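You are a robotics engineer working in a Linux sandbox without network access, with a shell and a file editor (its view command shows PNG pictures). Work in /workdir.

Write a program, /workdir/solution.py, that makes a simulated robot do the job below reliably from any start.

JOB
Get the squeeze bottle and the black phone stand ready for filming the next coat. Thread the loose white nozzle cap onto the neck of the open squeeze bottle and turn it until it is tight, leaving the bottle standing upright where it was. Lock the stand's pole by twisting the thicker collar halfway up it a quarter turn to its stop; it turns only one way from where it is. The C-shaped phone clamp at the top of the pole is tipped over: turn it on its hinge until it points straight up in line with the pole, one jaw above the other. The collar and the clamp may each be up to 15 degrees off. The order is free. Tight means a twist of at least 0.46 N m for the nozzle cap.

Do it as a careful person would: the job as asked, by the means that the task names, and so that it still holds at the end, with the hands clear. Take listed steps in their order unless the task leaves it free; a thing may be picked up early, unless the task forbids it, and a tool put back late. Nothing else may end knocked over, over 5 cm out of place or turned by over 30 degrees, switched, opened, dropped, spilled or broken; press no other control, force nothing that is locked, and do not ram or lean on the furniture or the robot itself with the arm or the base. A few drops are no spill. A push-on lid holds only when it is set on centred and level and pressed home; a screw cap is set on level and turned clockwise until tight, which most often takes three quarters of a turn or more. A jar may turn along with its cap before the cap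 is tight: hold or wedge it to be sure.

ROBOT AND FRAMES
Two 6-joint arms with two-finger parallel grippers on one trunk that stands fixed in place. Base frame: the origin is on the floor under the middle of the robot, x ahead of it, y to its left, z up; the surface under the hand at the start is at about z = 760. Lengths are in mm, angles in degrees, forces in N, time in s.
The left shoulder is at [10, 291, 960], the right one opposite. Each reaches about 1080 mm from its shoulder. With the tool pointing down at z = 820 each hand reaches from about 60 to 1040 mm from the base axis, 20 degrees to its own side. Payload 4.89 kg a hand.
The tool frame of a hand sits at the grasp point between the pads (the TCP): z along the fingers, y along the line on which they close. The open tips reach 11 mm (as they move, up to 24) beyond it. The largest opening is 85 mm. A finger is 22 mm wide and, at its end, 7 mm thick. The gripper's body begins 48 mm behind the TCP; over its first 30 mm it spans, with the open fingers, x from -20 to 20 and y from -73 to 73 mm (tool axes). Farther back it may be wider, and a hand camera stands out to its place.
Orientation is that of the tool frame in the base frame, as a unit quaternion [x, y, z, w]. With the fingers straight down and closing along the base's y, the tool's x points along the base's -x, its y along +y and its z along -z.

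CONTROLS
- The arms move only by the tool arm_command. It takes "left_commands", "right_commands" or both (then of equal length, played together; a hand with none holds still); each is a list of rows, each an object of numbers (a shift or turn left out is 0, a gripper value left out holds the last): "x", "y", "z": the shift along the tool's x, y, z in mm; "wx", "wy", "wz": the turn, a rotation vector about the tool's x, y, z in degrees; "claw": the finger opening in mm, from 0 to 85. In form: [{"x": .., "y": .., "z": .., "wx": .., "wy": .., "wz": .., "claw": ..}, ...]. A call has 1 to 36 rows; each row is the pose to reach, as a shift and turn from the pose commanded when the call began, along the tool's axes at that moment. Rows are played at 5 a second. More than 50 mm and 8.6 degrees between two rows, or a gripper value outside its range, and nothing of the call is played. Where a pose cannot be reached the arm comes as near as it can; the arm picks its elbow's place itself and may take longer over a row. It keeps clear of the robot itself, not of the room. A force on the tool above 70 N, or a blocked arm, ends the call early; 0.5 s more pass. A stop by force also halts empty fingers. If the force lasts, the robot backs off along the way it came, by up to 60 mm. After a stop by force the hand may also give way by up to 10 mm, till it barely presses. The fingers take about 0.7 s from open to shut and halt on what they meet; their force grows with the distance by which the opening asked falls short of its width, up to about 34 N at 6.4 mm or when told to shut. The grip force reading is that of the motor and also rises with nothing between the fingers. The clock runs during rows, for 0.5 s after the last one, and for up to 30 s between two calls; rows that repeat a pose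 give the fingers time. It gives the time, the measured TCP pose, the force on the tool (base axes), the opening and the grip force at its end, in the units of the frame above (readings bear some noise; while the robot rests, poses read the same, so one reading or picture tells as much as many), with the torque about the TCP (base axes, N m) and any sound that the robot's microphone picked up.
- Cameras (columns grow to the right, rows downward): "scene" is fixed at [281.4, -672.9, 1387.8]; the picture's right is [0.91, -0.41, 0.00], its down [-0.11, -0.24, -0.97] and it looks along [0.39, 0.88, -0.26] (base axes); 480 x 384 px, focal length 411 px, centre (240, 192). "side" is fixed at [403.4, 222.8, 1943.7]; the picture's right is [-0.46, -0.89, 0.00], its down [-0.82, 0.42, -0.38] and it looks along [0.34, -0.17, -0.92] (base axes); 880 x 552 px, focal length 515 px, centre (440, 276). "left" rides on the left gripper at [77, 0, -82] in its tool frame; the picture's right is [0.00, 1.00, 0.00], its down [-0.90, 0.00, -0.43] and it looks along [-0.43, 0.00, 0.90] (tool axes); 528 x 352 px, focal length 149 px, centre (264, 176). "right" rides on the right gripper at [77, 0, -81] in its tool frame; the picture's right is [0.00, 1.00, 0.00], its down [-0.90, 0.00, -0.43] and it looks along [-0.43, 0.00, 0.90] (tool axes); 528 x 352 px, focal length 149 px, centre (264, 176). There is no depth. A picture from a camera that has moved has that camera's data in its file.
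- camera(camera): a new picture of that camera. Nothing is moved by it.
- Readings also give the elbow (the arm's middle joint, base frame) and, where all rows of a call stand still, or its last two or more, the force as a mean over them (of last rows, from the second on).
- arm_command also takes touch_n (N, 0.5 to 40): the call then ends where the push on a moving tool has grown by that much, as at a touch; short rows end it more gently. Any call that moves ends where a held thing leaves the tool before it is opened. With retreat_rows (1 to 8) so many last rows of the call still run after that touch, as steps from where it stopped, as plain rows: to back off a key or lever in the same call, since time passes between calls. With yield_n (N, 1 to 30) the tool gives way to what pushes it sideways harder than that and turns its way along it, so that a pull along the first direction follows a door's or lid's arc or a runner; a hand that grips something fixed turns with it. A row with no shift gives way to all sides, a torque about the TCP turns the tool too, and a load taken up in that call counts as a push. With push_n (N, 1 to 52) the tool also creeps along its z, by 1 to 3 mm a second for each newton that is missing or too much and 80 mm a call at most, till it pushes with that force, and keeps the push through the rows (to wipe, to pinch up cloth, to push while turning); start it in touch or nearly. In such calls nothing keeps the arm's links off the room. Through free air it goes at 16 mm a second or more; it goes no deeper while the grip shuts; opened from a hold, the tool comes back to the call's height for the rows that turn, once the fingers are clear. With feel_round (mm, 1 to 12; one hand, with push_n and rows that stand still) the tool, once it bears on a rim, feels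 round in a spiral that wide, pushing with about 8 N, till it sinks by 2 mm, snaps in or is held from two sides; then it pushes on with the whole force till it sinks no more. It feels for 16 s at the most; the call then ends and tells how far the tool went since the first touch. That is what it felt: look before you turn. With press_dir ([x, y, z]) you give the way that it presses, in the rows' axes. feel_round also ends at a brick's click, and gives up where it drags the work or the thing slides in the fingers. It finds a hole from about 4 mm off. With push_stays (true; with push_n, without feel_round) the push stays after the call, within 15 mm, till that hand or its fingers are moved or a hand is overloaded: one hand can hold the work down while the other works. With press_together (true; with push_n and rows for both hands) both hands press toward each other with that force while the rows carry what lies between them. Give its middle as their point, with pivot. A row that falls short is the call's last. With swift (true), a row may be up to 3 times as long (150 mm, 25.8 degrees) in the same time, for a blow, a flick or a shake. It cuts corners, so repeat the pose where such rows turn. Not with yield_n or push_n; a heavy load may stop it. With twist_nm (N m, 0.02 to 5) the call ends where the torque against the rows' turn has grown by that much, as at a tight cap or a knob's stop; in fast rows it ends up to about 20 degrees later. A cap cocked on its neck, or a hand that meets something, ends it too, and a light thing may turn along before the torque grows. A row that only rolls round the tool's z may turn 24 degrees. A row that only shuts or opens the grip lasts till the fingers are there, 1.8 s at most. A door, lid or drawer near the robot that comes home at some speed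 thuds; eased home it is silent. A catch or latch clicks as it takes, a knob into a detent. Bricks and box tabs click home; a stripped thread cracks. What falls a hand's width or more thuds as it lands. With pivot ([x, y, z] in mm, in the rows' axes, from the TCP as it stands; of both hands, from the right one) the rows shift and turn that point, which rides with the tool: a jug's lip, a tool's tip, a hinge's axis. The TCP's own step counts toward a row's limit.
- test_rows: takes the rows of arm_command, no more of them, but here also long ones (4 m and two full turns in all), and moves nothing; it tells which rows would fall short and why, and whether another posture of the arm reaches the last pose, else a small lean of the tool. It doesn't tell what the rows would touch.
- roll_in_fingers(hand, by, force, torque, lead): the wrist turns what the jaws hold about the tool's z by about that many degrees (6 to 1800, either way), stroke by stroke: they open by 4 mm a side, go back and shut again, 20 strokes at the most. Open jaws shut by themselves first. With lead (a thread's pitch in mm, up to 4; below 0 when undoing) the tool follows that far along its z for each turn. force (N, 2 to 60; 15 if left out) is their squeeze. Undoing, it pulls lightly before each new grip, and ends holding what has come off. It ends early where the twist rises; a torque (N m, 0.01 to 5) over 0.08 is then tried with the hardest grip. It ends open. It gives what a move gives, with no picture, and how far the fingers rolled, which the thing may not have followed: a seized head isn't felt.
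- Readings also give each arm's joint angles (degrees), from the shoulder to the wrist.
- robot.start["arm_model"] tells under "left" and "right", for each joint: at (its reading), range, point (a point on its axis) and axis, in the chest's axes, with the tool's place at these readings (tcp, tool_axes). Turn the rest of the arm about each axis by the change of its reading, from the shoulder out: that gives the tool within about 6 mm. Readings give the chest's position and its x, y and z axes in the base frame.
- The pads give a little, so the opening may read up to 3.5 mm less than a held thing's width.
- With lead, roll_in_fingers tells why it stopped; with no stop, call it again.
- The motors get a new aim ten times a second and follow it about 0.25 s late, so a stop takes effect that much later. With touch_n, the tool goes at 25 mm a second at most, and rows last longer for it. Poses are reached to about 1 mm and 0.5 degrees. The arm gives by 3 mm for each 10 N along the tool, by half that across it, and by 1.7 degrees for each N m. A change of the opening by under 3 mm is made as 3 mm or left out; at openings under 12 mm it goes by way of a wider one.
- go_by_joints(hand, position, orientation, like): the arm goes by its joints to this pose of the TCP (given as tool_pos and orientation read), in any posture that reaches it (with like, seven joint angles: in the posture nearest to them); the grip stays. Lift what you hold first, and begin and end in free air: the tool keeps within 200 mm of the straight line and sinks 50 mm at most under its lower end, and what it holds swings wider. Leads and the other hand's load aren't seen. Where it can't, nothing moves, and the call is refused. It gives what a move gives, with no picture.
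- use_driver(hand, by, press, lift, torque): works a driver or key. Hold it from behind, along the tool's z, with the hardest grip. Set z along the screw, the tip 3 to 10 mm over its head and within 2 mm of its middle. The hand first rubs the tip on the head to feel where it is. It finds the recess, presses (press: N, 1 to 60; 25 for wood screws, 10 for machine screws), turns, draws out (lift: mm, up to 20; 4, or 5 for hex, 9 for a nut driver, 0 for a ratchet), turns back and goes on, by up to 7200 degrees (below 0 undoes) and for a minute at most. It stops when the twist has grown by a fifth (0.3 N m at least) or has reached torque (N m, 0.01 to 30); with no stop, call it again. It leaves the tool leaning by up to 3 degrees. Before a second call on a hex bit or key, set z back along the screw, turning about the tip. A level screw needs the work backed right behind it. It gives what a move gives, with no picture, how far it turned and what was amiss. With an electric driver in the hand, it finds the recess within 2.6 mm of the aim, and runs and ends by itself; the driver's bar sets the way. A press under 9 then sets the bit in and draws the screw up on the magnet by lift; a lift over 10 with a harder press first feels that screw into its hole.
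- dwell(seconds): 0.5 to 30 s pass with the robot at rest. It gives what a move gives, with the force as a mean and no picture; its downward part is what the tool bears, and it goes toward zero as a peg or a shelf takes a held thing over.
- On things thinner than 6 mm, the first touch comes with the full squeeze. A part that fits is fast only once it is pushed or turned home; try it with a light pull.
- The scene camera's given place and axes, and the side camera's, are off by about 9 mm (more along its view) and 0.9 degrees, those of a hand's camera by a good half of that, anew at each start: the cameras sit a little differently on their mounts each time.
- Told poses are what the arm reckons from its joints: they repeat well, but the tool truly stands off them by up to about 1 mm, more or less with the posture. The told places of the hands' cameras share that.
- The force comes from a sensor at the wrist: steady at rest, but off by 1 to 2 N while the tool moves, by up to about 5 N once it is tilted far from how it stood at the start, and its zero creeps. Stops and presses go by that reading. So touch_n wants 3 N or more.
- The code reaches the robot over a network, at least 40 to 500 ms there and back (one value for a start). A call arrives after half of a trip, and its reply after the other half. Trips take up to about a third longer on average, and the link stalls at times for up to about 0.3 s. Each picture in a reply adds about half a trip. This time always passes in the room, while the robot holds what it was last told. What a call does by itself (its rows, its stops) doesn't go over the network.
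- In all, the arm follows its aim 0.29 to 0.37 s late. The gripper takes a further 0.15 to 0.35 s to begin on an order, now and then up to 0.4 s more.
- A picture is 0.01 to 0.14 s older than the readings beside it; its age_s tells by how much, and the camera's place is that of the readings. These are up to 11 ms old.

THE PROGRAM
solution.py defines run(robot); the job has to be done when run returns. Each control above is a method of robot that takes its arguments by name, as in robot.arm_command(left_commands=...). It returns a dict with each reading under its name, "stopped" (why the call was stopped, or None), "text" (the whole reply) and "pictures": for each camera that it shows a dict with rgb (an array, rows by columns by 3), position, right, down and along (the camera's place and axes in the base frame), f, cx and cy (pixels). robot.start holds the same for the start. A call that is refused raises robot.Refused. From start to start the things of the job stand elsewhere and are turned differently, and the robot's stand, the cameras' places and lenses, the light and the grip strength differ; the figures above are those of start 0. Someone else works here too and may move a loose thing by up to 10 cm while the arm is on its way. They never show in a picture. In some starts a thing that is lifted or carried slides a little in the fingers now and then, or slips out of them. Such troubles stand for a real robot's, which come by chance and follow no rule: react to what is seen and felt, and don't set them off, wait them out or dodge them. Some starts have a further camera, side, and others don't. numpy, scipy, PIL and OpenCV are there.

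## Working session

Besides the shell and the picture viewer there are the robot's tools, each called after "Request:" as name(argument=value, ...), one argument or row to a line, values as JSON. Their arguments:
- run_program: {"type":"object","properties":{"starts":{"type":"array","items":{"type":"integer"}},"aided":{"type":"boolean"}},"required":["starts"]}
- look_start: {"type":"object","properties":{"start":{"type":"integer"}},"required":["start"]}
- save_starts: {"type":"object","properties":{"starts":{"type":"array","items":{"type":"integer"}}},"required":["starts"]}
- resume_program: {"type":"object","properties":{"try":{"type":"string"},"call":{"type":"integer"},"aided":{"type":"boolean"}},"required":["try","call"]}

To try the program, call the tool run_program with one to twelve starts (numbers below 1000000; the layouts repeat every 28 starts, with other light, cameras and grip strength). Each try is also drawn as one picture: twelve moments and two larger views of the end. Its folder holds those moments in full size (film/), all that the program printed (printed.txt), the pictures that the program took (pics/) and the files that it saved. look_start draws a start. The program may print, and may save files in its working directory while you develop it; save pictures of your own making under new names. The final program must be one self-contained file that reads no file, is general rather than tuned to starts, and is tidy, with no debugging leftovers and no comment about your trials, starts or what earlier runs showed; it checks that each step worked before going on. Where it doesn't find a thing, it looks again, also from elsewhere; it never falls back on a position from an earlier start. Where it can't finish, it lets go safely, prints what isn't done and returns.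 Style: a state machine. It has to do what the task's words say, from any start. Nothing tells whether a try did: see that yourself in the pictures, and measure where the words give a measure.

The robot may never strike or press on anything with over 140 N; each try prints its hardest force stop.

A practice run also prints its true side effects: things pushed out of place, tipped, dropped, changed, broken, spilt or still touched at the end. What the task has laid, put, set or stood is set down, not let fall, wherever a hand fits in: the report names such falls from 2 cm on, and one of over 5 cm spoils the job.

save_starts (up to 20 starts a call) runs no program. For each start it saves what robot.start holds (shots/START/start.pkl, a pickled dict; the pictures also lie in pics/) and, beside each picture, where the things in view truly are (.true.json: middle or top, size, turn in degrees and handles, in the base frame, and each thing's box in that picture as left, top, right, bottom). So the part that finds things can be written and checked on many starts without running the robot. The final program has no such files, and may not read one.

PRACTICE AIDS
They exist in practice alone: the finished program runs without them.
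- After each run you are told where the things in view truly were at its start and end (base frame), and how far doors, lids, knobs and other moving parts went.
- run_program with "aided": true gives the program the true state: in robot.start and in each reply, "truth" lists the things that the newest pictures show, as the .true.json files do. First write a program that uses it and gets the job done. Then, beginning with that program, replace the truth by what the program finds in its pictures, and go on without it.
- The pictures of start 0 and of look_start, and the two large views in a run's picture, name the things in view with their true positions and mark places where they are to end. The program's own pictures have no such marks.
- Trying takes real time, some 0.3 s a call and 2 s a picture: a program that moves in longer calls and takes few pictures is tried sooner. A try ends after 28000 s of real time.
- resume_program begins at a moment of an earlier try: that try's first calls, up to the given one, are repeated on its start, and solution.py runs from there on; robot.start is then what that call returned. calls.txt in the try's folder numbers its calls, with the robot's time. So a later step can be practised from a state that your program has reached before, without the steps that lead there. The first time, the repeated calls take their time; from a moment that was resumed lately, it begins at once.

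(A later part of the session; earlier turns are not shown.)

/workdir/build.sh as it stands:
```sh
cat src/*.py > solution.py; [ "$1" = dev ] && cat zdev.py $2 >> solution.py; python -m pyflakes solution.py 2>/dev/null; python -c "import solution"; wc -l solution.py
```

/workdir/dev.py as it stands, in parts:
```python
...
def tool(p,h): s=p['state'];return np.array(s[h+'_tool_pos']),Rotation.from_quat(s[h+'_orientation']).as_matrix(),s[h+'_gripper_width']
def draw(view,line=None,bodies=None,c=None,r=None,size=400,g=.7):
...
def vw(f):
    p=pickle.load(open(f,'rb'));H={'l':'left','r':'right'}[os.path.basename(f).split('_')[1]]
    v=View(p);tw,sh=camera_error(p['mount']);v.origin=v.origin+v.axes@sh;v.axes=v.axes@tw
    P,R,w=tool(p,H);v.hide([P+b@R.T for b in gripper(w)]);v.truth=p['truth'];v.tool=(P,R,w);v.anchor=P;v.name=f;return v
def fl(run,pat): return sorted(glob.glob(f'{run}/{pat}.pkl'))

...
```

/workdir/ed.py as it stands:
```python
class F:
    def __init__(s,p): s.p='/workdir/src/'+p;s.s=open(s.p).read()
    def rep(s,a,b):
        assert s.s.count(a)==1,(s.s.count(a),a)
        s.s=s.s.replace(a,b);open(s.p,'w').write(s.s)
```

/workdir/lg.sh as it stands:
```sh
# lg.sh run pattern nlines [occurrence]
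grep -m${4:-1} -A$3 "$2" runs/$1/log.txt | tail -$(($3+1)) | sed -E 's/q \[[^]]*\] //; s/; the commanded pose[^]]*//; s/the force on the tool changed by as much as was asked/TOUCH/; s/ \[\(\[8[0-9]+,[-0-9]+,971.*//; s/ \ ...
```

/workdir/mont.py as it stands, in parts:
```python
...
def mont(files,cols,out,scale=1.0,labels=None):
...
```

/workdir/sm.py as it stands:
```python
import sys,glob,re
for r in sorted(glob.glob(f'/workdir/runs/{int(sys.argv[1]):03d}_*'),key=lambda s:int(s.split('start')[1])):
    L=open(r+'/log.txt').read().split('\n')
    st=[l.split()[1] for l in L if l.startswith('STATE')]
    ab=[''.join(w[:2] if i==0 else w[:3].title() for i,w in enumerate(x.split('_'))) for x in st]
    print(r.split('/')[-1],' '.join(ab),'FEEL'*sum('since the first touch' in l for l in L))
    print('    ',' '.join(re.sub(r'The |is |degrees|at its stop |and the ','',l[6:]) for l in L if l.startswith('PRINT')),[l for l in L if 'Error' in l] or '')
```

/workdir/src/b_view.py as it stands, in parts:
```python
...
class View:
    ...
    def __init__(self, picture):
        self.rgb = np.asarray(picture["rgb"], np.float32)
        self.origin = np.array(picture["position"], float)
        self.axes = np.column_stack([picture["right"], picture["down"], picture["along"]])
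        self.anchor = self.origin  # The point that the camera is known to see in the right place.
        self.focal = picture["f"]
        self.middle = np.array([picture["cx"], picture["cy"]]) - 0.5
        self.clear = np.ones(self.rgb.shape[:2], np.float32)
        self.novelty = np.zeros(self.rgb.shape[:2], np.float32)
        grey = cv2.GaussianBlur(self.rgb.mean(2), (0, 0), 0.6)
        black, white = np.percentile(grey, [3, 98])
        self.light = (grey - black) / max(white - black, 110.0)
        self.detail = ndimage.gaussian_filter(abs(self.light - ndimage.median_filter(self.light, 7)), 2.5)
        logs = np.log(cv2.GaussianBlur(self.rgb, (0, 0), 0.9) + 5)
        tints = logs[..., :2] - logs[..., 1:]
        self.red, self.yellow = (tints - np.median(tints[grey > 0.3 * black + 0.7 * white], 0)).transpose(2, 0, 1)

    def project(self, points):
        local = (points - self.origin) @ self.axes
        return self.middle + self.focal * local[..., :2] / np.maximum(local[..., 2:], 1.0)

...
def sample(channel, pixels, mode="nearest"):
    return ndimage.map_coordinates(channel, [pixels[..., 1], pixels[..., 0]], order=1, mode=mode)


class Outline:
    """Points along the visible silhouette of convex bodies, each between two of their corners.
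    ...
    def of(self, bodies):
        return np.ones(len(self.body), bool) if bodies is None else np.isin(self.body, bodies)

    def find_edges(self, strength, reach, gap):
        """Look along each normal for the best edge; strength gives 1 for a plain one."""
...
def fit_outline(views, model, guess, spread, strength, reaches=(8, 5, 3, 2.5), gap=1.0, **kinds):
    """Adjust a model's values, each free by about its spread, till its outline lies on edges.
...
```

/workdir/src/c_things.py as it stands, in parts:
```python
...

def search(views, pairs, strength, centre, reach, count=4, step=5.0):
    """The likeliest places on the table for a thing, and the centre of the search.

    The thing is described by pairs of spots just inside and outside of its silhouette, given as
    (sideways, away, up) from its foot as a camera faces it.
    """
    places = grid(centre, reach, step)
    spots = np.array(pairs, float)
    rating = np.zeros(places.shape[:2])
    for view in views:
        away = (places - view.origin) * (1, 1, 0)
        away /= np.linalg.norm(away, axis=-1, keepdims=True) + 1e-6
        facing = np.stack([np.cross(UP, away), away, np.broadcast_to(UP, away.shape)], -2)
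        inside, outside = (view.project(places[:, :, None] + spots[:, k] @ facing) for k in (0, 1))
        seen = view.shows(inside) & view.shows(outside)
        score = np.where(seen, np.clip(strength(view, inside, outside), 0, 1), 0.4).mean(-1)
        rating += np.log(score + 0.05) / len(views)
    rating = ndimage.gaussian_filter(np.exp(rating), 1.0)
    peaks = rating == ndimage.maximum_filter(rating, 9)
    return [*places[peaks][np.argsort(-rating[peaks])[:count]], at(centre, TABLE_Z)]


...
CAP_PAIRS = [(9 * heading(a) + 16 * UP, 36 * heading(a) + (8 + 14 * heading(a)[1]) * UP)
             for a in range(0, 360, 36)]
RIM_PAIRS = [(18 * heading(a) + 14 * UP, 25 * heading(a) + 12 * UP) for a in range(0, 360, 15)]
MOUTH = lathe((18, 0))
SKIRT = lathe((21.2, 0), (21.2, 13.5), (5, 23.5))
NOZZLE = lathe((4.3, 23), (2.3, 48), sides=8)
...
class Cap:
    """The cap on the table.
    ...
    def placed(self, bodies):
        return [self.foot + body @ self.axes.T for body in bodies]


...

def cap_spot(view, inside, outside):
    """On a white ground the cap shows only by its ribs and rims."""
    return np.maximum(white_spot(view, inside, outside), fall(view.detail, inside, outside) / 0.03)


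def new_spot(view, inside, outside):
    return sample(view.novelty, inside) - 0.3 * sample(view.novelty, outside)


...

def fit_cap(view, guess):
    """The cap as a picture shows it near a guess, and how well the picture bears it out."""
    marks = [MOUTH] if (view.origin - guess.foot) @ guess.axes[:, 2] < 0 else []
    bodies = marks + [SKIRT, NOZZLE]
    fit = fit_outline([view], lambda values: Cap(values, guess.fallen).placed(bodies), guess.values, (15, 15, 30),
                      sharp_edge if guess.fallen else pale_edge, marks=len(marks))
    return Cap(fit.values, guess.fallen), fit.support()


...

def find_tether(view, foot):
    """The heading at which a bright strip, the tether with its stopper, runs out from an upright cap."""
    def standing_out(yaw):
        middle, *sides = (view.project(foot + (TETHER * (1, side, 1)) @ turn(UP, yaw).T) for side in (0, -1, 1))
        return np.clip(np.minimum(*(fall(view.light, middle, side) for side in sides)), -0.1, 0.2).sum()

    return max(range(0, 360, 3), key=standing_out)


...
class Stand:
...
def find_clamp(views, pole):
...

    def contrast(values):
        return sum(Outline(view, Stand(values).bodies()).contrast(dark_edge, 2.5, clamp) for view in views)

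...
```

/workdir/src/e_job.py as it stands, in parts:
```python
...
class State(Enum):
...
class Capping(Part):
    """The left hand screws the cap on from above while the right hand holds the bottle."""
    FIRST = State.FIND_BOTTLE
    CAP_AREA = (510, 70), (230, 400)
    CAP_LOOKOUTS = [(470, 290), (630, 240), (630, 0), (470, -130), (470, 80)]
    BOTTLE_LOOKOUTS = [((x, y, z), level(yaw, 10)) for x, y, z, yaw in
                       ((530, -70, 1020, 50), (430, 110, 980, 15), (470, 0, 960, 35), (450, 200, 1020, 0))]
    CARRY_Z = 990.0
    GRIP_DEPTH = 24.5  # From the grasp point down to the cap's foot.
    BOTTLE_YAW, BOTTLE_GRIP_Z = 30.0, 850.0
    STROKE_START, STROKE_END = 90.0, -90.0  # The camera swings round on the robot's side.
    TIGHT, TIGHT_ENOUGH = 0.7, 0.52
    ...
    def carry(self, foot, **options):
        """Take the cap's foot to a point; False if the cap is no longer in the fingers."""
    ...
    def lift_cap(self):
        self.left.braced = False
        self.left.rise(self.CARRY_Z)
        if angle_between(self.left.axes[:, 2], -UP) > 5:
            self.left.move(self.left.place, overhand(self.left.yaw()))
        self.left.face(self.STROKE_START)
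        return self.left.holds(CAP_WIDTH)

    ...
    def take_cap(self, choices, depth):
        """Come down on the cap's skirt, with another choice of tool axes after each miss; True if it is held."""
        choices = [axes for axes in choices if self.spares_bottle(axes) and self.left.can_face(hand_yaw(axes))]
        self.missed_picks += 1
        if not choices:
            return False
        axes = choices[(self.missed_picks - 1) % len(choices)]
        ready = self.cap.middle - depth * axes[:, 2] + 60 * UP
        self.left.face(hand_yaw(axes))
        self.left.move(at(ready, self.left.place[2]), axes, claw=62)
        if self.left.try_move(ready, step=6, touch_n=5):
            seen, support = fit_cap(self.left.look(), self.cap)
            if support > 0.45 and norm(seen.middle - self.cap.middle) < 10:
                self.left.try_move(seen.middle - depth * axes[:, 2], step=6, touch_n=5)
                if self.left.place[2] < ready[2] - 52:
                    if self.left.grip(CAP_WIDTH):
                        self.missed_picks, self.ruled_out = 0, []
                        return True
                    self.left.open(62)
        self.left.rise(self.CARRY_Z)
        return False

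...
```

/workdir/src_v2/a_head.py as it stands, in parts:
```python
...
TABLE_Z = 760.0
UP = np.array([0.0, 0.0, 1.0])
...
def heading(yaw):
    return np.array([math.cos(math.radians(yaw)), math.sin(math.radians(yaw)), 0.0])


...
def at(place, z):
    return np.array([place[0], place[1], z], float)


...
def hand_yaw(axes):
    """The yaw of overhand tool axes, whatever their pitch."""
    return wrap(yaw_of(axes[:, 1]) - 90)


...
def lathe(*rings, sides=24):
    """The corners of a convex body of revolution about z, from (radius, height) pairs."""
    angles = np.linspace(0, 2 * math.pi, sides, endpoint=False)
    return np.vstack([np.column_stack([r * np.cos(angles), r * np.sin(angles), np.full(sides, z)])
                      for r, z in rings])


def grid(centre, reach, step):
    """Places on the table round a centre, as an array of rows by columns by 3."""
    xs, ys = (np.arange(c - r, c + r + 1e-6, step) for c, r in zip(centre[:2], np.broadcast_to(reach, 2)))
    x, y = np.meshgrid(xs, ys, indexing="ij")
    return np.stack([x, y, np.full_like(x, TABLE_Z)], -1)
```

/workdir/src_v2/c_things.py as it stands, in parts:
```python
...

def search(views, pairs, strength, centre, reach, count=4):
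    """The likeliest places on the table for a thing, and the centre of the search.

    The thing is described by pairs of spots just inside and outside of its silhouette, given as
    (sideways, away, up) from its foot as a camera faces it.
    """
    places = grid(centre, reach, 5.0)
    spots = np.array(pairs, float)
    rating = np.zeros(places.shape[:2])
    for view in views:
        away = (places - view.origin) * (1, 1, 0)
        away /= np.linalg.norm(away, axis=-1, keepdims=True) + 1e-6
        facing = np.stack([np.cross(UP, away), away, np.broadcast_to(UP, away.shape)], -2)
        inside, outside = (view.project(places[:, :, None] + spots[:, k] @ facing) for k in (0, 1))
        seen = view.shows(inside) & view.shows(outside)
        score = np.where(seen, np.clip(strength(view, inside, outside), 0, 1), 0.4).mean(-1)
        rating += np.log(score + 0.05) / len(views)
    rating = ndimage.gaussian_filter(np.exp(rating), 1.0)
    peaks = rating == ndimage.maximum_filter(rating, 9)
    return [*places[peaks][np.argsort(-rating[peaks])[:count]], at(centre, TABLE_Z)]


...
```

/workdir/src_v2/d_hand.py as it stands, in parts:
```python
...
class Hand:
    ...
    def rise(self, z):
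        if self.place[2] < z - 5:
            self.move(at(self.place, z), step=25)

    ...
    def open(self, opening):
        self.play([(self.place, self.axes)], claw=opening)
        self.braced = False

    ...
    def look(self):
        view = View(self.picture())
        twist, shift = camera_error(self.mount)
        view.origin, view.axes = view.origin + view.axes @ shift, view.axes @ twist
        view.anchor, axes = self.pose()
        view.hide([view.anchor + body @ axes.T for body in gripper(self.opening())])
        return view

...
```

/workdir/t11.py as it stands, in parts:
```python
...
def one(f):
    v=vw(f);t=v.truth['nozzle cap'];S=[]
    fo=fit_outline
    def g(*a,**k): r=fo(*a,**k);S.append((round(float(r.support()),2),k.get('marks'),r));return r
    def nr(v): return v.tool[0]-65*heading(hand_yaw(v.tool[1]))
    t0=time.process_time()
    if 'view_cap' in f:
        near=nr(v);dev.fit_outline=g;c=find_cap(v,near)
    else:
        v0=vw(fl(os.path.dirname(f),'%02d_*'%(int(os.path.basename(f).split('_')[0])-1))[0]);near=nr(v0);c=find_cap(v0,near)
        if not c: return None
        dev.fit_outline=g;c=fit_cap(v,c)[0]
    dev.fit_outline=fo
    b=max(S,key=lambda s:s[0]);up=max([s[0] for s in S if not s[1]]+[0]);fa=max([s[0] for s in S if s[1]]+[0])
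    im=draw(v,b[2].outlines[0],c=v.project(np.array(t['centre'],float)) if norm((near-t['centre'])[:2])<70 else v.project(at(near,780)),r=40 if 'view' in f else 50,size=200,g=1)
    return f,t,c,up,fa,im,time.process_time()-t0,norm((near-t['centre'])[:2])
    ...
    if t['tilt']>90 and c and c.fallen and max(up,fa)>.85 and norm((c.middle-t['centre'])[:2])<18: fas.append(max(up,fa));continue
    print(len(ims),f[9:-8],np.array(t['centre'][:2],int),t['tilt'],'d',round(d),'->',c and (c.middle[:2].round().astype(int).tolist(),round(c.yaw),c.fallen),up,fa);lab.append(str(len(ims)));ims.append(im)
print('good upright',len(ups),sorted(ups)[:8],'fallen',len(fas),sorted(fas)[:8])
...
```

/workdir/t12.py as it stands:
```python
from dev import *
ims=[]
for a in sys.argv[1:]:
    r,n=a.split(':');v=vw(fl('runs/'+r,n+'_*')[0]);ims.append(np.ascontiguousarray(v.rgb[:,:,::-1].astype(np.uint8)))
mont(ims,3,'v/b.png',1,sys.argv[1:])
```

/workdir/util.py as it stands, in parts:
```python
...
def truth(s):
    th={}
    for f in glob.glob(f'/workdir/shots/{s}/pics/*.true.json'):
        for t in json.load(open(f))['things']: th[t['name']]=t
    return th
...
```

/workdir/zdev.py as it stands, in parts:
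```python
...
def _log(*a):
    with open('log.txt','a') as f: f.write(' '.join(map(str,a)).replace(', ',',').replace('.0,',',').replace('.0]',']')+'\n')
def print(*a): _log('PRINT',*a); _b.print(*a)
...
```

```bash
cd /workdir && cat > t10.py <<'E'
from dev import *
import dev
ims=[];lab=[]
for r,n in (('10',24),('10',25),('20',25),('20',26)):
    f=fl('runs/017_start'+r,f'{n}_*')[0];v=vw(f);t=v.truth['nozzle cap']
    near=v.tool[0]-65*heading(hand_yaw(v.tool[1]))
    print(search([v], CAP_PAIRS, cap_spot, near, 40, count=2))
    R=[fit_cap(v,Cap((*p[:2],y),True)) for p in grid(t['centre'],14,7).reshape(-1,3) for y in range(0,360,30)]
    R.sort(key=lambda e:-e[1]);print([(c.values.round().tolist(),round(float(s),2)) for c,s in R[:1]],[round(float(s),2) for c,s in R[:14]])
    c=R[0][0];o=Outline(v,c.placed([MOUTH,SKIRT,NOZZLE]),marks=1);o.find_edges(sharp_edge,3,1)
    ims.append(draw(v,o,r=30,size=350,g=.7));lab.append(str(n))
mont(ims,4,'v/a.png',1,lab)
E
python t10.py
```

```text
[array([ 380.08, -164.8 ,  760.  ]), array([ 395.08, -169.8 ,  760.  ])]
[([384.0, -151.0, 296.0], 0.94)] [0.94, 0.94, 0.94, 0.92, 0.92, 0.92, 0.92, 0.92, 0.92, 0.92, 0.92, 0.92, 0.92, 0.92]
[array([ 379.39, -164.7 ,  760.  ]), array([ 394.39, -169.7 ,  760.  ])]
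[([384.0, -151.0, 296.0], 0.96)] [0.96, 0.96, 0.96, 0.96, 0.96, 0.96, 0.94, 0.94, 0.94, 0.94, 0.94, 0.94, 0.93, 0.91]
[array([424.32, -74.7 , 760.  ]), array([434.32, -69.7 , 760.  ])]
[([424.0, -62.0, 305.0], 0.97)] [0.97, 0.97, 0.97, 0.97, 0.97, 0.97, 0.95, 0.93, 0.93, 0.93, 0.93, 0.93, 0.93, 0.86]
[array([425.38, -74.83, 760.  ]), array([435.38, -69.83, 760.  ])]
[([422.0, -61.0, 306.0], 0.95)] [0.95, 0.95, 0.94, 0.94, 0.92, 0.92, 0.9, 0.9, 0.9, 0.9, 0.89, 0.89, 0.87, 0.87]
```

View /workdir/v/a.png

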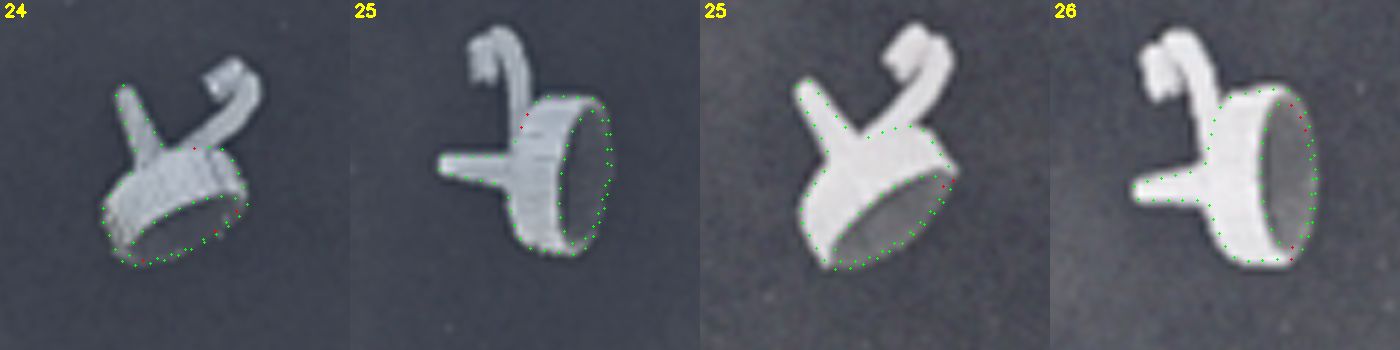

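```bash
cd /workdir && python - <<'E'
from ed import F
f=F('c_things.py');s=f.s
a=s.index("def fit_cap(");b=s.index("def find_tether")
f.rep(s[a:b],'''def fit_cap(view, guess, reach):
    """The cap as a picture shows it within some reach of a guess, and how well it is borne out."""
    marks = [MOUTH] if (view.origin - guess.foot) @ guess.axes[:, 2] < 0 else []
    bodies, edge = marks + [SKIRT, NOZZLE], sharp_edge if guess.fallen else pale_edge
    places = grid(guess.middle, reach, 2).reshape(-1, 3)
    shifts = view.project(places + 18 * UP) - view.project(at(guess.middle, TABLE_Z + 18))
    x, y, _ = places[Outline(view, guess.placed(bodies), len(marks)).contrast(edge, 1, shifts=shifts).argmax()]
    fit = fit_outline([view], lambda values: Cap(values, guess.fallen).placed(bodies), (x, y, guess.yaw),
                      (10, 10, 20), edge, reaches=(4, 3, 2.5), marks=len(marks))
    return Cap(fit.values, guess.fallen), fit.support()


def find_cap(view, near):
    """The cap, upright or fallen over, within its own width of a place; or None."""
    found = [fit_cap(view, Cap((*near[:2], 0)), 40)]
    if found[0][1] < 0.9:
        found += [fit_cap(view, Cap((*near[:2], yaw), fallen=True), 40) for yaw in range(0, 360, 15)]
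    cap, support = max(found, key=lambda each: each[1])
    shoulder = view.project(cap.foot + 18 * cap.axes[:, 2] + lathe((6, 0)))
    if support < 0.78 or np.median(sample(view.light, shoulder)) < 0.2:
        return None
    return cap if cap.fallen else Cap((*cap.foot[:2], find_tether(view, cap.foot)))


''')
s=f.s;a=s.index("def cap_spot(");b=s.index("def new_spot");f.rep(s[a:b],'')
f.rep("RIM_PAIRS = [(18 * heading(a) + 14 * UP, 25 * heading(a) + 12 * UP) for a in range(0, 360, 15)]\n","")
f.rep("count=4, step=5.0):","count=4):");f.rep("grid(centre, reach, step)","grid(centre, reach, 5)")
f=F('b_view.py')
f.rep("        self.detail = ndimage.gaussian_filter(abs(self.light - ndimage.median_filter(self.light, 7)), 2.5)\n","")
s=f.s;a=s.index("    def contrast(");b=s.index("    def of(")
f.rep(s[a:b],'''    def contrast(self, strength, gap, bodies=None, shifts=(0, 0)):
        """A rough rating from 0 to 1, for each shift in the picture, by what lies a gap inside and outside."""
        chosen = self.of(bodies)
        pixels, across = self.pixels[chosen] + np.asarray(shifts)[..., None, :], gap * self.normals[chosen]
        return np.clip(strength(self.view, pixels - across, pixels + across), 0, 1).sum(-1) / max(chosen.sum(), 8)

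''')
F('e_job.py').rep("fit_cap(self.left.look(), self.cap)","fit_cap(self.left.look(), self.cap, 8)")
E
sed -i 's/fit_cap(v,c)/fit_cap(v,c,8)/; s/^    print(len(ims),f\[9/    if d>55 and not c: continue\n&/' t11.py; time python t11.py all 13 14 15 16 17
```

```text
0 start20/13_l_view [450  50] 0 d 473 -> ([704, 486], 98, True) 0.54 0.91
1 start20/14_l_pick [450  50] 0 d 473 -> ([701, 494], 94, True) 0 0.65
2 start20/15_l_view [450  50] 0 d 476 -> ([704, 485], 96, True) 0.45 0.92
3 start20/18_l_view [450  50] 0 d 480 -> ([704, 484], 106, True) 0.44 0.9
4 start20/21_l_view [450  50] 0 d 480 -> ([704, 485], 121, True) 0.41 0.93
5 start20/23_l_view [450  50] 0 d 471 -> ([705, 485], 50, True) 0.45 0.88
6 start0/48_l_view [679 187] 118 d 22 -> ([675, 175], 67, True) 0.56 0.84
7 start7/27_l_fetch [355  66] 117 d 13 -> ([362, 55], 122, True) 0.82 0
8 start10/20_l_fetch [546  31] 0 d 0 -> ([547, 31], 73, False) 0.83 0
9 start20/19_l_view [627  38] 0 d 24 -> ([627, 37], 75, False) 0.85 0.61
10 start5/24_l_view [659 306] 156 d 12 -> ([653, 298], 46, True) 0.55 0.84
11 start5/25_l_view [659 306] 156 d 9 -> ([653, 298], 53, True) 0.55 0.83
12 start5/26_l_view [659 306] 156 d 10 -> ([656, 296], 52, True) 0.59 0.81
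13 start5/32_l_view [659 306] 155 d 29 -> None 0.45 0.86
14 start5/33_l_view [659 306] 155 d 29 -> None 0.65 0.75
good upright 96 [0.86, 0.86, 0.88, 0.89, 0.89, 0.9, 0.9, 0.9] fallen 35 [0.87, 0.87, 0.88, 0.88, 0.9, 0.9, 0.91, 0.91]
real	0m47.692s
user	1m11.618s
sys	0m9.734s
```

```bash
cd /workdir && python - <<'E'
from ed import F
f=F('e_job.py')
f.rep("CAP_AREA = (510, 70), (230, 400)","CAP_AREA = (510, 60), (230, 360)")
E
cat > hdrop2.py <<'E'


def hook(p):
    import random
    rnd=random.Random(int(p.start['pictures']['left']['rgb'].sum())+SEED);n=[0]
    cc=Capping.carry_cap
    def carry_cap(s):
        n[0]+=1
        if n[0]>DROPS: return cc(s)
        t=rnd.random()
        s.left.braced=False
        if t<.5: s.left.rise(850+280*t)
        else: s.lift_cap();s.carry(at(s.left.place+(s.bottle-s.left.place)*(t-.5)*2,s.CARRY_Z-24.5))
        _log('STATE DROP',s.left.place);s.left.open(48);return State.FIND_CAP
    Capping.carry_cap=carry_cap
DROPS=2;SEED=1
E
sh build.sh dev hdrop2.py
```

```text
1267 solution.py
```

Request:
run_program(
  starts=[32,34,36,37,40,42],
  aided=true,
)

```text
start 32: the program ran to its end; ended at 576 s after 259 calls; force stops 0; side effects: squeeze bottle/cap was dropped, not set down; picture: runs/018_start32/film.png
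truly, at the start (base frame, mm): squeeze bottle middle [654.0, 154.0, 842.0], turned 88.0 degrees; stand twist clutch middle [862.0, 53.0, 971.0], turned to 90.0 degrees (shut 0.0, open 90.0); phone holder middle [880.0, 64.0, 1189.0], turned to 80.0 degrees (shut 0.0, open 80.0)
truly, at the end (base frame, mm): squeeze bottle middle [653.0, 153.0, 842.0], turned 82.0 degrees; stand twist clutch middle [860.0, 53.0, 971.0], turned to 0.0 degrees (shut 0.0, open 90.0); phone holder middle [858.0, 64.0, 1207.0], turned to 0.0 degrees (shut 0.0, open 80.0); bottle tip cap middle [659.0, 180.0, 944.0], turned to 73.2 degrees (shut 0.0, open 100.0); clear cup lid middle [713.0, 283.0, 933.0], turned -90.0 degrees; stand pole middle [860.0, 53.0, 1013.0], slid to -0.0 (shut 0.0, open 130.0); nozzle cap middle [653.0, 153.0, 935.0], turned -89.0 degrees; phone holder jaw middle [858.0, 70.0, 1243.0], slid to -0.0 (shut 0.0, open 28.0); steel drying cup middle [713.0, 279.0, 848.0], turned -90.0 degrees; left turner arm middle [552.0, -221.0, 858.0], turned to 0.0 degrees (shut 0.0, open 360.0); left cup turner middle [673.0, -215.0, 825.0], turned -88.0 degrees; blue motor lead middle [863.0, -145.0, 797.0]; used medicine cup middle [840.0, -88.0, 781.0], turned -90.0 degrees; top-coated pen barrel middle [654.0, -5.0, 767.0], turned 127.0 degrees; stemless wine tumbler middle [872.0, -226.0, 802.0], turned -90.0 degrees; phone stand middle [863.0, 53.0, 848.0], turned -90.0 degrees
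truly, parts that move: stand twist clutch turns from 0 (shut) to 90 (open) degrees: 90 at the start, -0 to 90 on the way, 0 at the end; phone holder turns from 0 (shut) to 80 (open) degrees: 80 at the start, -0 to 80 on the way, 0 at the end; bottle tip cap turns from 0 (shut) to 100 (open) degrees: 72 at the start, 71.3 to 73.2 on the way, 73.2 at the end; left turner arm turns from 0 (shut) to 360 (open) degrees: 0 at the start, 0 to 0 on the way, 0 at the end; right turner arm turns from 0 (shut) to 360 (open) degrees: -0 at the start, -0 to -0 on the way, -0 at the end; work lamp head turns from 0 (shut) to 45 (open) degrees: 0 at the start, 0 to 0 on the way, 0 at the end; stand pole slides from 0 (shut) to 130 (open) mm: 0.1 at the start, -0 to 0.1 on the way, -0 at the end; heat gun button slides from 0 (shut) to 2 (open) mm: -0 at the start, -0 to -0 on the way, -0 at the end
The cap is tight: 0.80 N m after 361 degrees.
The collar is at its stop after 97 degrees, and the clamp is 0 degrees off the pole.

start 34: the program ran to its end; ended at 380 s after 220 calls; force stops 0; side effects: squeeze bottle/cap tipped; picture: runs/018_start34/film.png
truly, at the start (base frame, mm): squeeze bottle middle [693.0, 119.0, 842.0], turned -49.0 degrees; stand twist clutch middle [862.0, 53.0, 971.0], turned to 90.0 degrees (shut 0.0, open 90.0); phone holder middle [880.0, 64.0, 1189.0], turned to 80.0 degrees (shut 0.0, open 80.0)
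truly, at the end (base frame, mm): squeeze bottle middle [693.0, 119.0, 842.0], turned -49.0 degrees; stand twist clutch middle [860.0, 53.0, 971.0], turned to 0.0 degrees (shut 0.0, open 90.0); phone holder middle [857.0, 64.0, 1212.0], turned to 0.0 degrees (shut 0.0, open 80.0); clear cup lid middle [713.0, 283.0, 933.0], turned -90.0 degrees; stand pole middle [860.0, 53.0, 1018.0], slid to 5.2 (shut 0.0, open 130.0); phone holder jaw middle [857.0, 69.0, 1248.0], slid to -0.0 (shut 0.0, open 28.0); crumpled paper scrap middle [726.0, 251.0, 889.0], turned -29.0 degrees; crumpled paper scrap middle [701.0, 250.0, 888.0], turned -118.0 degrees; crumpled paper scrap middle [682.0, 269.0, 891.0], turned -8.0 degrees; crumpled paper scrap middle [742.0, 268.0, 888.0], turned -20.0 degrees; crumpled paper scrap middle [685.0, 290.0, 891.0], turned -54.0 degrees; crumpled paper scrap middle [701.0, 305.0, 892.0], turned 116.0 degrees; crumpled paper scrap middle [689.0, 259.0, 878.0], turned -124.0 degrees; crumpled paper scrap middle [725.0, 308.0, 888.0], turned -142.0 degrees; crumpled paper scrap middle [735.0, 257.0, 874.0], turned 176.0 degrees; crumpled paper scrap middle [714.0, 281.0, 869.0], turned 163.0 degrees
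truly, parts that move: stand twist clutch turns from 0 (shut) to 90 (open) degrees: 90 at the start, -0 to 90 on the way, 0 at the end; phone holder turns from 0 (shut) to 80 (open) degrees: 80 at the start, -0 to 80 on the way, 0 at the end; bottle tip cap turns from 0 (shut) to 100 (open) degrees: 72 at the start, 72 to 73.2 on the way, 73.1 at the end; left turner arm turns from 0 (shut) to 360 (open) degrees: 0 at the start, 0 to 0 on the way, 0 at the end; right turner arm turns from 0 (shut) to 360 (open) degrees: -0 at the start, -0 to -0 on the way, -0 at the end; stand pole slides from 0 (shut) to 130 (open) mm: 0.1 at the start, 0 to 5.2 on the way, 5.2 at the end; work lamp head turns from 0 (shut) to 45 (open) degrees: 0 at the start, 0 to 0 on the way, 0 at the end; phone holder jaw slides from 0 (shut) to 28 (open) mm: -0 at the start, -0 to -0 on the way, -0 at the end
Not done: the nozzle cap is not known to be tight on the upright bottle (FIND_CAP: the nozzle cap was not found).
The collar is at its stop after 97 degrees, and the clamp is 0 degrees off the pole.

start 36: the program ran to its end; ended at 452 s after 218 calls; force stops 0; side effects: squeeze bottle/cap was dropped, not set down; picture: runs/018_start36/film.png
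truly, at the start (base frame, mm): squeeze bottle middle [578.0, 192.0, 842.0], turned 144.0 degrees; stand twist clutch middle [862.0, 53.0, 971.0], turned to 90.0 degrees (shut 0.0, open 90.0); phone holder middle [880.0, 64.0, 1189.0], turned to 80.0 degrees (shut 0.0, open 80.0)
truly, at the end (base frame, mm): squeeze bottle middle [580.0, 192.0, 842.0], turned 133.0 degrees; stand twist clutch middle [863.0, 51.0, 971.0], turned to 1.6 degrees (shut 0.0, open 90.0); phone holder middle [860.0, 62.0, 1207.0], turned to -0.0 degrees (shut 0.0, open 80.0); clear cup lid middle [713.0, 283.0, 933.0], turned -90.0 degrees; stand pole middle [862.0, 51.0, 1013.0], slid to 0.1 (shut 0.0, open 130.0); phone holder jaw middle [860.0, 67.0, 1243.0], slid to -0.0 (shut 0.0, open 28.0); bottle tip cap middle [571.0, 165.0, 944.0], turned to 73.4 degrees (shut 0.0, open 100.0); nozzle cap middle [580.0, 192.0, 935.0], turned 85.0 degrees; crumpled paper scrap middle [682.0, 269.0, 891.0], turned -8.0 degrees; crumpled paper scrap middle [685.0, 290.0, 891.0], turned -54.0 degrees; crumpled paper scrap middle [701.0, 305.0, 892.0], turned 116.0 degrees; crumpled paper scrap middle [725.0, 308.0, 888.0], turned -142.0 degrees; steel drying cup middle [713.0, 279.0, 848.0], turned -90.0 degrees; left turner arm middle [552.0, -221.0, 858.0], turned to 0.0 degrees (shut 0.0, open 360.0); left cup turner middle [673.0, -215.0, 825.0], turned -88.0 degrees; blue motor lead middle [863.0, -145.0, 797.0]
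truly, parts that move: stand twist clutch turns from 0 (shut) to 90 (open) degrees: 90 at the start, 1.2 to 90 on the way, 1.6 at the end; phone holder turns from 0 (shut) to 80 (open) degrees: 80 at the start, -0 to 80 on the way, -0 at the end; bottle tip cap turns from 0 (shut) to 100 (open) degrees: 72 at the start, 72 to 73.4 on the way, 73.4 at the end; left turner arm turns from 0 (shut) to 360 (open) degrees: 0 at the start, 0 to 0 on the way, 0 at the end; right turner arm turns from 0 (shut) to 360 (open) degrees: -0 at the start, -0 to -0 on the way, -0 at the end; stand pole slides from 0 (shut) to 130 (open) mm: 0.1 at the start, -0 to 0.1 on the way, 0.1 at the end; work lamp head turns from 0 (shut) to 45 (open) degrees: 0 at the start, 0 to 0 on the way, 0 at the end; heat gun button slides from 0 (shut) to 2 (open) mm: -0 at the start, -0 to -0 on the way, -0 at the end
The cap is tight: 0.78 N m after 367 degrees.
The collar is at its stop after 95 degrees, and the clamp is 0 degrees off the pole.

start 37: the program ran to its end; ended at 114 s after 59 calls; force stops 0; side effects: squeeze bottle/cap tipped; picture: runs/018_start37/film.png
truly, at the start (base frame, mm): squeeze bottle middle [620.0, 155.0, 842.0], turned -38.0 degrees; stand twist clutch middle [862.0, 53.0, 971.0], turned to 90.0 degrees (shut 0.0, open 90.0); phone holder middle [880.0, 64.0, 1189.0], turned to 80.0 degrees (shut 0.0, open 80.0)
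truly, at the end (base frame, mm): squeeze bottle middle [620.0, 155.0, 842.0], turned -38.0 degrees; stand twist clutch middle [862.0, 53.0, 971.0], turned to 90.0 degrees (shut 0.0, open 90.0); phone holder middle [880.0, 64.0, 1189.0], turned to 80.0 degrees (shut 0.0, open 80.0); nozzle cap middle [392.0, -312.0, 774.0], turned 17.0 degrees; bottle tip cap middle [370.0, -330.0, 768.0], turned to 72.7 degrees (shut 0.0, open 100.0); left turner arm middle [552.0, -221.0, 858.0], turned to 0.0 degrees (shut 0.0, open 360.0); tumbler middle [570.0, -369.0, 858.0], turned -83.0 degrees; right turner arm middle [649.0, -359.0, 858.0], turned to -0.0 degrees (shut 0.0, open 360.0); work lamp head middle [828.0, -445.0, 1186.0], turned to 0.0 degrees (shut 0.0, open 45.0); pen stick middle [550.0, -82.0, 767.0], turned 127.0 degrees; left cup turner middle [673.0, -215.0, 825.0], turned -88.0 degrees; pen stick middle [615.0, -621.0, 765.0], turned 90.0 degrees; blank pen barrel middle [615.0, -643.0, 768.0], turned 90.0 degrees; pen refill middle [616.0, -665.0, 766.0], turned 90.0 degrees; pen parts tray middle [615.0, -665.0, 767.0], turned -90.0 degrees
truly, parts that move: stand twist clutch turns from 0 (shut) to 90 (open) degrees: 90 at the start, 90 to 90 on the way, 90 at the end; phone holder turns from 0 (shut) to 80 (open) degrees: 80 at the start, 80 to 80 on the way, 80 at the end; bottle tip cap turns from 0 (shut) to 100 (open) degrees: 72 at the start, 72 to 72.7 on the way, 72.7 at the end; left turner arm turns from 0 (shut) to 360 (open) degrees: 0 at the start, 0 to 0 on the way, 0 at the end; right turner arm turns from 0 (shut) to 360 (open) degrees: -0 at the start, -0 to -0 on the way, -0 at the end; stand pole slides from 0 (shut) to 130 (open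) mm: 0.1 at the start, 0.1 to 0.1 on the way, 0.1 at the end; work lamp head turns from 0 (shut) to 45 (open) degrees: 0 at the start, 0 to 0 on the way, 0 at the end
Not done: the nozzle cap is not known to be tight on the upright bottle (FETCH_CAP: the left hand could not reach [ 385. -298.  990.]).
The rest of the job is not done: the left hand could not reach [ 385. -296. 1020.].

start 40: the program ran to its end; ended at 446 s after 197 calls; force stops 0; side effects: squeeze bottle/cap was dropped, not set down; picture: runs/018_start40/film.png
truly, at the start (base frame, mm): squeeze bottle middle [728.0, 130.0, 842.0], turned 143.0 degrees; stand twist clutch middle [862.0, 53.0, 971.0], turned to 90.0 degrees (shut 0.0, open 90.0); phone holder middle [880.0, 64.0, 1189.0], turned to 80.0 degrees (shut 0.0, open 80.0)
truly, at the end (base frame, mm): squeeze bottle middle [729.0, 127.0, 842.0], turned 141.0 degrees; stand twist clutch middle [861.0, 52.0, 971.0], turned to 2.0 degrees (shut 0.0, open 90.0); phone holder middle [859.0, 63.0, 1210.0], turned to 0.0 degrees (shut 0.0, open 80.0); bottle tip cap middle [732.0, 155.0, 944.0], turned to 73.3 degrees (shut 0.0, open 100.0); clear cup lid middle [713.0, 283.0, 933.0], turned -90.0 degrees; stand pole middle [861.0, 52.0, 1015.0], slid to 2.6 (shut 0.0, open 130.0); nozzle cap middle [729.0, 127.0, 935.0], turned -81.0 degrees; phone holder jaw middle [859.0, 68.0, 1245.0], slid to -0.0 (shut 0.0, open 28.0); crumpled paper scrap middle [726.0, 251.0, 889.0], turned -29.0 degrees; crumpled paper scrap middle [701.0, 249.0, 888.0], turned -118.0 degrees; crumpled paper scrap middle [682.0, 269.0, 892.0], turned -8.0 degrees; crumpled paper scrap middle [742.0, 267.0, 888.0], turned -20.0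 degrees; crumpled paper scrap middle [685.0, 290.0, 891.0], turned -54.0 degrees; crumpled paper scrap middle [701.0, 305.0, 892.0], turned 116.0 degrees; crumpled paper scrap middle [689.0, 259.0, 878.0], turned -124.0 degrees; crumpled paper scrap middle [725.0, 308.0, 888.0], turned -142.0 degrees
truly, parts that move: stand twist clutch turns from 0 (shut) to 90 (open) degrees: 90 at the start, 1.4 to 90 on the way, 2 at the end; phone holder turns from 0 (shut) to 80 (open) degrees: 80 at the start, -0 to 80 on the way, 0 at the end; bottle tip cap turns from 0 (shut) to 100 (open) degrees: 72 at the start, 72 to 73.3 on the way, 73.3 at the end; left turner arm turns from 0 (shut) to 360 (open) degrees: 0 at the start, 0 to 0 on the way, 0 at the end; right turner arm turns from 0 (shut) to 360 (open) degrees: -0 at the start, -0 to -0 on the way, -0 at the end; stand pole slides from 0 (shut) to 130 (open) mm: 0.1 at the start, -0 to 2.8 on the way, 2.6 at the end; work lamp head turns from 0 (shut) to 45 (open) degrees: 0 at the start, 0 to 0 on the way, 0 at the end; heat gun button slides from 0 (shut) to 2 (open) mm: -0 at the start, -0 to -0 on the way, -0 at the end
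The cap is tight: 0.73 N m after 353 degrees.
The collar is at its stop after 93 degrees, and the clamp is 1 degrees off the pole.

start 42: the program ran to its end; ended at 322 s after 169 calls; force stops 0; side effects: squeeze bottle/cap tipped; squeeze bottle/cap was dropped, not set down; picture: runs/018_start42/film.png
truly, at the start (base frame, mm): squeeze bottle middle [585.0, 304.0, 842.0], turned 114.0 degrees; stand twist clutch middle [862.0, 53.0, 971.0], turned to 90.0 degrees (shut 0.0, open 90.0); phone holder middle [880.0, 64.0, 1189.0], turned to 80.0 degrees (shut 0.0, open 80.0)
truly, at the end (base frame, mm): squeeze bottle middle [585.0, 304.0, 842.0], turned 114.0 degrees; stand twist clutch middle [861.0, 52.0, 971.0], turned to 2.4 degrees (shut 0.0, open 90.0); phone holder middle [858.0, 64.0, 1208.0], turned to -0.0 degrees (shut 0.0, open 80.0); clear cup lid middle [713.0, 283.0, 933.0], turned -90.0 degrees; stand pole middle [861.0, 52.0, 1013.0], slid to 0.9 (shut 0.0, open 130.0); phone holder jaw middle [858.0, 69.0, 1243.0], slid to -0.0 (shut 0.0, open 28.0); crumpled paper scrap middle [726.0, 251.0, 889.0], turned -29.0 degrees; crumpled paper scrap middle [742.0, 267.0, 888.0], turned -20.0 degrees; crumpled paper scrap middle [701.0, 305.0, 892.0], turned 116.0 degrees; crumpled paper scrap middle [725.0, 308.0, 888.0], turned -142.0 degrees; crumpled paper scrap middle [714.0, 281.0, 869.0], turned 163.0 degrees; steel drying cup middle [713.0, 279.0, 848.0], turned -90.0 degrees; left turner arm middle [552.0, -221.0, 858.0], turned to 0.0 degrees (shut 0.0, open 360.0); left cup turner middle [673.0, -215.0, 825.0], turned -88.0 degrees; blue motor lead middle [863.0, -145.0, 797.0]; used medicine cup middle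 [840.0, -88.0, 781.0], turned -90.0 degrees
truly, parts that move: stand twist clutch turns from 0 (shut) to 90 (open) degrees: 90 at the start, 1.7 to 90 on the way, 2.4 at the end; phone holder turns from 0 (shut) to 80 (open) degrees: 80 at the start, -0 to 80 on the way, -0 at the end; bottle tip cap turns from 0 (shut) to 100 (open) degrees: 72 at the start, 72 to 73.5 on the way, 73.5 at the end; left turner arm turns from 0 (shut) to 360 (open) degrees: 0 at the start, 0 to 0 on the way, 0 at the end; right turner arm turns from 0 (shut) to 360 (open) degrees: -0 at the start, -0 to -0 on the way, -0 at the end; stand pole slides from 0 (shut) to 130 (open) mm: 0.1 at the start, -0 to 1.3 on the way, 0.9 at the end; work lamp head turns from 0 (shut) to 45 (open) degrees: 0 at the start, 0 to 0 on the way, 0 at the end; phone holder jaw slides from 0 (shut) to 28 (open) mm: -0 at the start, -0 to -0 on the way, -0 at the end
Not done: the nozzle cap is not known to be tight on the upright bottle (VIEW_CAP: too many attempts).
The collar is at its stop after 93 degrees, and the clamp is 0 degrees off the pole.
```

```bash
cd /workdir && python sm.py 18 | grep start | sed 's/faSta.*//'; for s in 32 34 36 37 40 42; do echo == $s; sed -n '/STATE DROP/,/STATE face_stand/p' runs/018_start$s/log.txt | grep -E "DROP|PIC.*view_cap|left the tool" | sed -E 's/ F \[.*\| o//; s/,\(\[[0-9]+,[0-9]+,842.*//; s/PIC [0-9]+_l_view_cap//' | cut -c1-100 | uniq | tr '\n' ' '; done; echo; W=130 sh lg.sh 018_start34 "STATE hold_clamp" 14; W=400 grep -B1 -m1 PRINT runs/018_start37/log.txt | head -1 | cut -c1-400; python t12.py 018_start34:{13,14,15,16,17,18}
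```

```text
018_start32 fiBot fiCap viCap piCap DR fiCap viCap feCap viCap feCap fiCap viCap feCap viCap piCap DR fiCap viCap feCap viCap piCap caCap hoBot seCap stThr reCap scCap tiCap reBot 
018_start34 fiBot fiCap viCap piCap DR fiCap viCap feCap fiCap viCap fiCap viCap fiCap viCap fiCap viCap fiCap 
018_start36 fiBot fiCap viCap piCap DR fiCap viCap feCap viCap piCap DR fiCap viCap feCap viCap piCap caCap hoBot seCap stThr reCap scCap tiCap reBot 
018_start37 fiBot fiCap viCap piCap DR fiCap viCap feCap 
018_start40 fiBot fiCap viCap piCap DR fiCap viCap piCap DR fiCap viCap feCap viCap piCap caCap hoBot seCap stThr reCap scCap tiCap reBot 
018_start42 fiBot fiCap viCap piCap DR fiCap viCap piCap DR fiCap viCap feCap viCap feCap viCap feCap viCap feCap viCap feCap viCap feCap viCap feCap viCap feCap viCap feCap viCap feCap 
== 32
STATE DROP [519.7  87.4 990.2]  [([541,93,774],-62,116)  [([453,76,774],-4,118)    78 l 174.0 [453.5,65,917.9] [1.9,-0.9,-0.4] 0.16 85.2 ['stopped in row 7 (left hand): the held th  [([449,81,774],-4,118)  [([443,53,784],52,0) STATE DROP [444.1  54.5 986.3]  [([566,27,775],-165,118)  [([456,58,784],153,0) == 34
STATE DROP [468.8  54.5 989.7]  [([294,-93,774],25,118)    62 l 119.3 [299.2,-102.1,990.1] [0.5,1.1,-0.1] -0.13 85.1 ['heard: thud','stopped in row 12 (left  [([226,-109,774],67,118) == 36
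STATE DROP [449.8  51.3 983.1]  [([442,-1,774],-53,118)  [([451,54,784],135,0) STATE DROP [579.  185.8 989.5]  [([684,164,775],-82,118)  [([441,61,784],57,0) == 37
STATE DROP [491.1  75.7 990.2]  [([392,-312,774],17,118) == 40
STATE DROP [457.7  52.8 989.2]  [([346,2,784],-46,0) STATE DROP [606.4  90.3 990.1]  [([624,199,775],108,118)  [([454,46,784],163,0) == 42
STATE DROP [451.   48.1 945.1]  [([340,54,784],23,0) STATE DROP [446.8 162.8 989.1]  [([585,254,775],110,118) 
STATE hold_clamp
   188 l 318.2 [829,133,1180] F [2.4,-0.1,-2.2] T [-0.12,-0.14,-0.24] w 85.1 0.1 | o [-0.5,3.5,1.4] -0.05 34.0 
   189 l 323.1 [884,66.9,1190.9] F [2.5,0.4,-2] T [-0.08,-0.12,-0.29] w 61.9 0.1 | o [0.1,3.6,1.4] -0.21 34.0 
   190 l 325.3 [884.3,67.1,1191.1] F [1.7,-0.5,-2.3] T [0.08,-0.23,-0.16] w 37.6 43.6 | o [0.5,2.9,2] -0.17 34.0 
STATE raise_clamp
   191 l 331.6 [855.3,65.8,1215] F [9.6,-0.8,-2.7] T [-0.67,0.39,-0.69] w 37.6 43.0 | o [-6.6,1,2.3] 0.15 33.6 
STATE lock_collar
   192 r 333.2 [856.9,51.5,983.6] F [-7.6,-0.2,4] T [-0.18,0.2,0.07] w 33.6 44.8 | o [10.6,-0.6,-3.2] -0.53 37.6 
   193 r 334.9 [856.8,51.6,983.6] F [-8.4,1.4,3.9] T [-0.14,0.25,-0.02] w 33.6 44.7 | o [11,-1.2,-3] -0.7 37.6 
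   194 r 336.6 [856.7,51.8,983.6] F [-9.4,1.6,3.4] T [-0.17,0.25,-0.15] w 33.6 44.9 | o [11.6,-1.9,-3.2] -0.61 37.6 
   195 r 338.2 [856.5,51.9,983.7] F [-7,2,3.3] T [-0.08,0.14,-0.01] w 33.6 44.9 | o [10,-1.8,-3.1] -0.63 37.6 
   196 r 339.9 [856.3,52.2,983.7] F [-8.1,1.5,3.4] T [-0.09,0.27,-0.09] w 33.6 44.8 | o [11.7,-1.9,-3] -0.69 37.6 
STATE lock_collar
   197 r 342.1 [856.2,52.1,983.6] F [0.8,1.4,1] T [-0.09,0.27,-0.15] w 60.0 0.1 | o [5.7,-1.3,-5.3] -0.48 37.6 
   198 r 344.2 [860.1,51.1,982.6] F [1.4,1.6,1.2] T [-0.18,0.28,0.05] w 60.0 0.0 | o [6.1,-1.4,-5.2] -0.51 37.6 
   57 l 111.7 [385.2,-296.6,978] F [0.7,-1.2,-0.7] T [0.18,0.11,0.01] w 62.0 0.1 q [57,69,0,2,51,93,172] | o [0.6,-0.2,0.4] -0.08 85.2 
```

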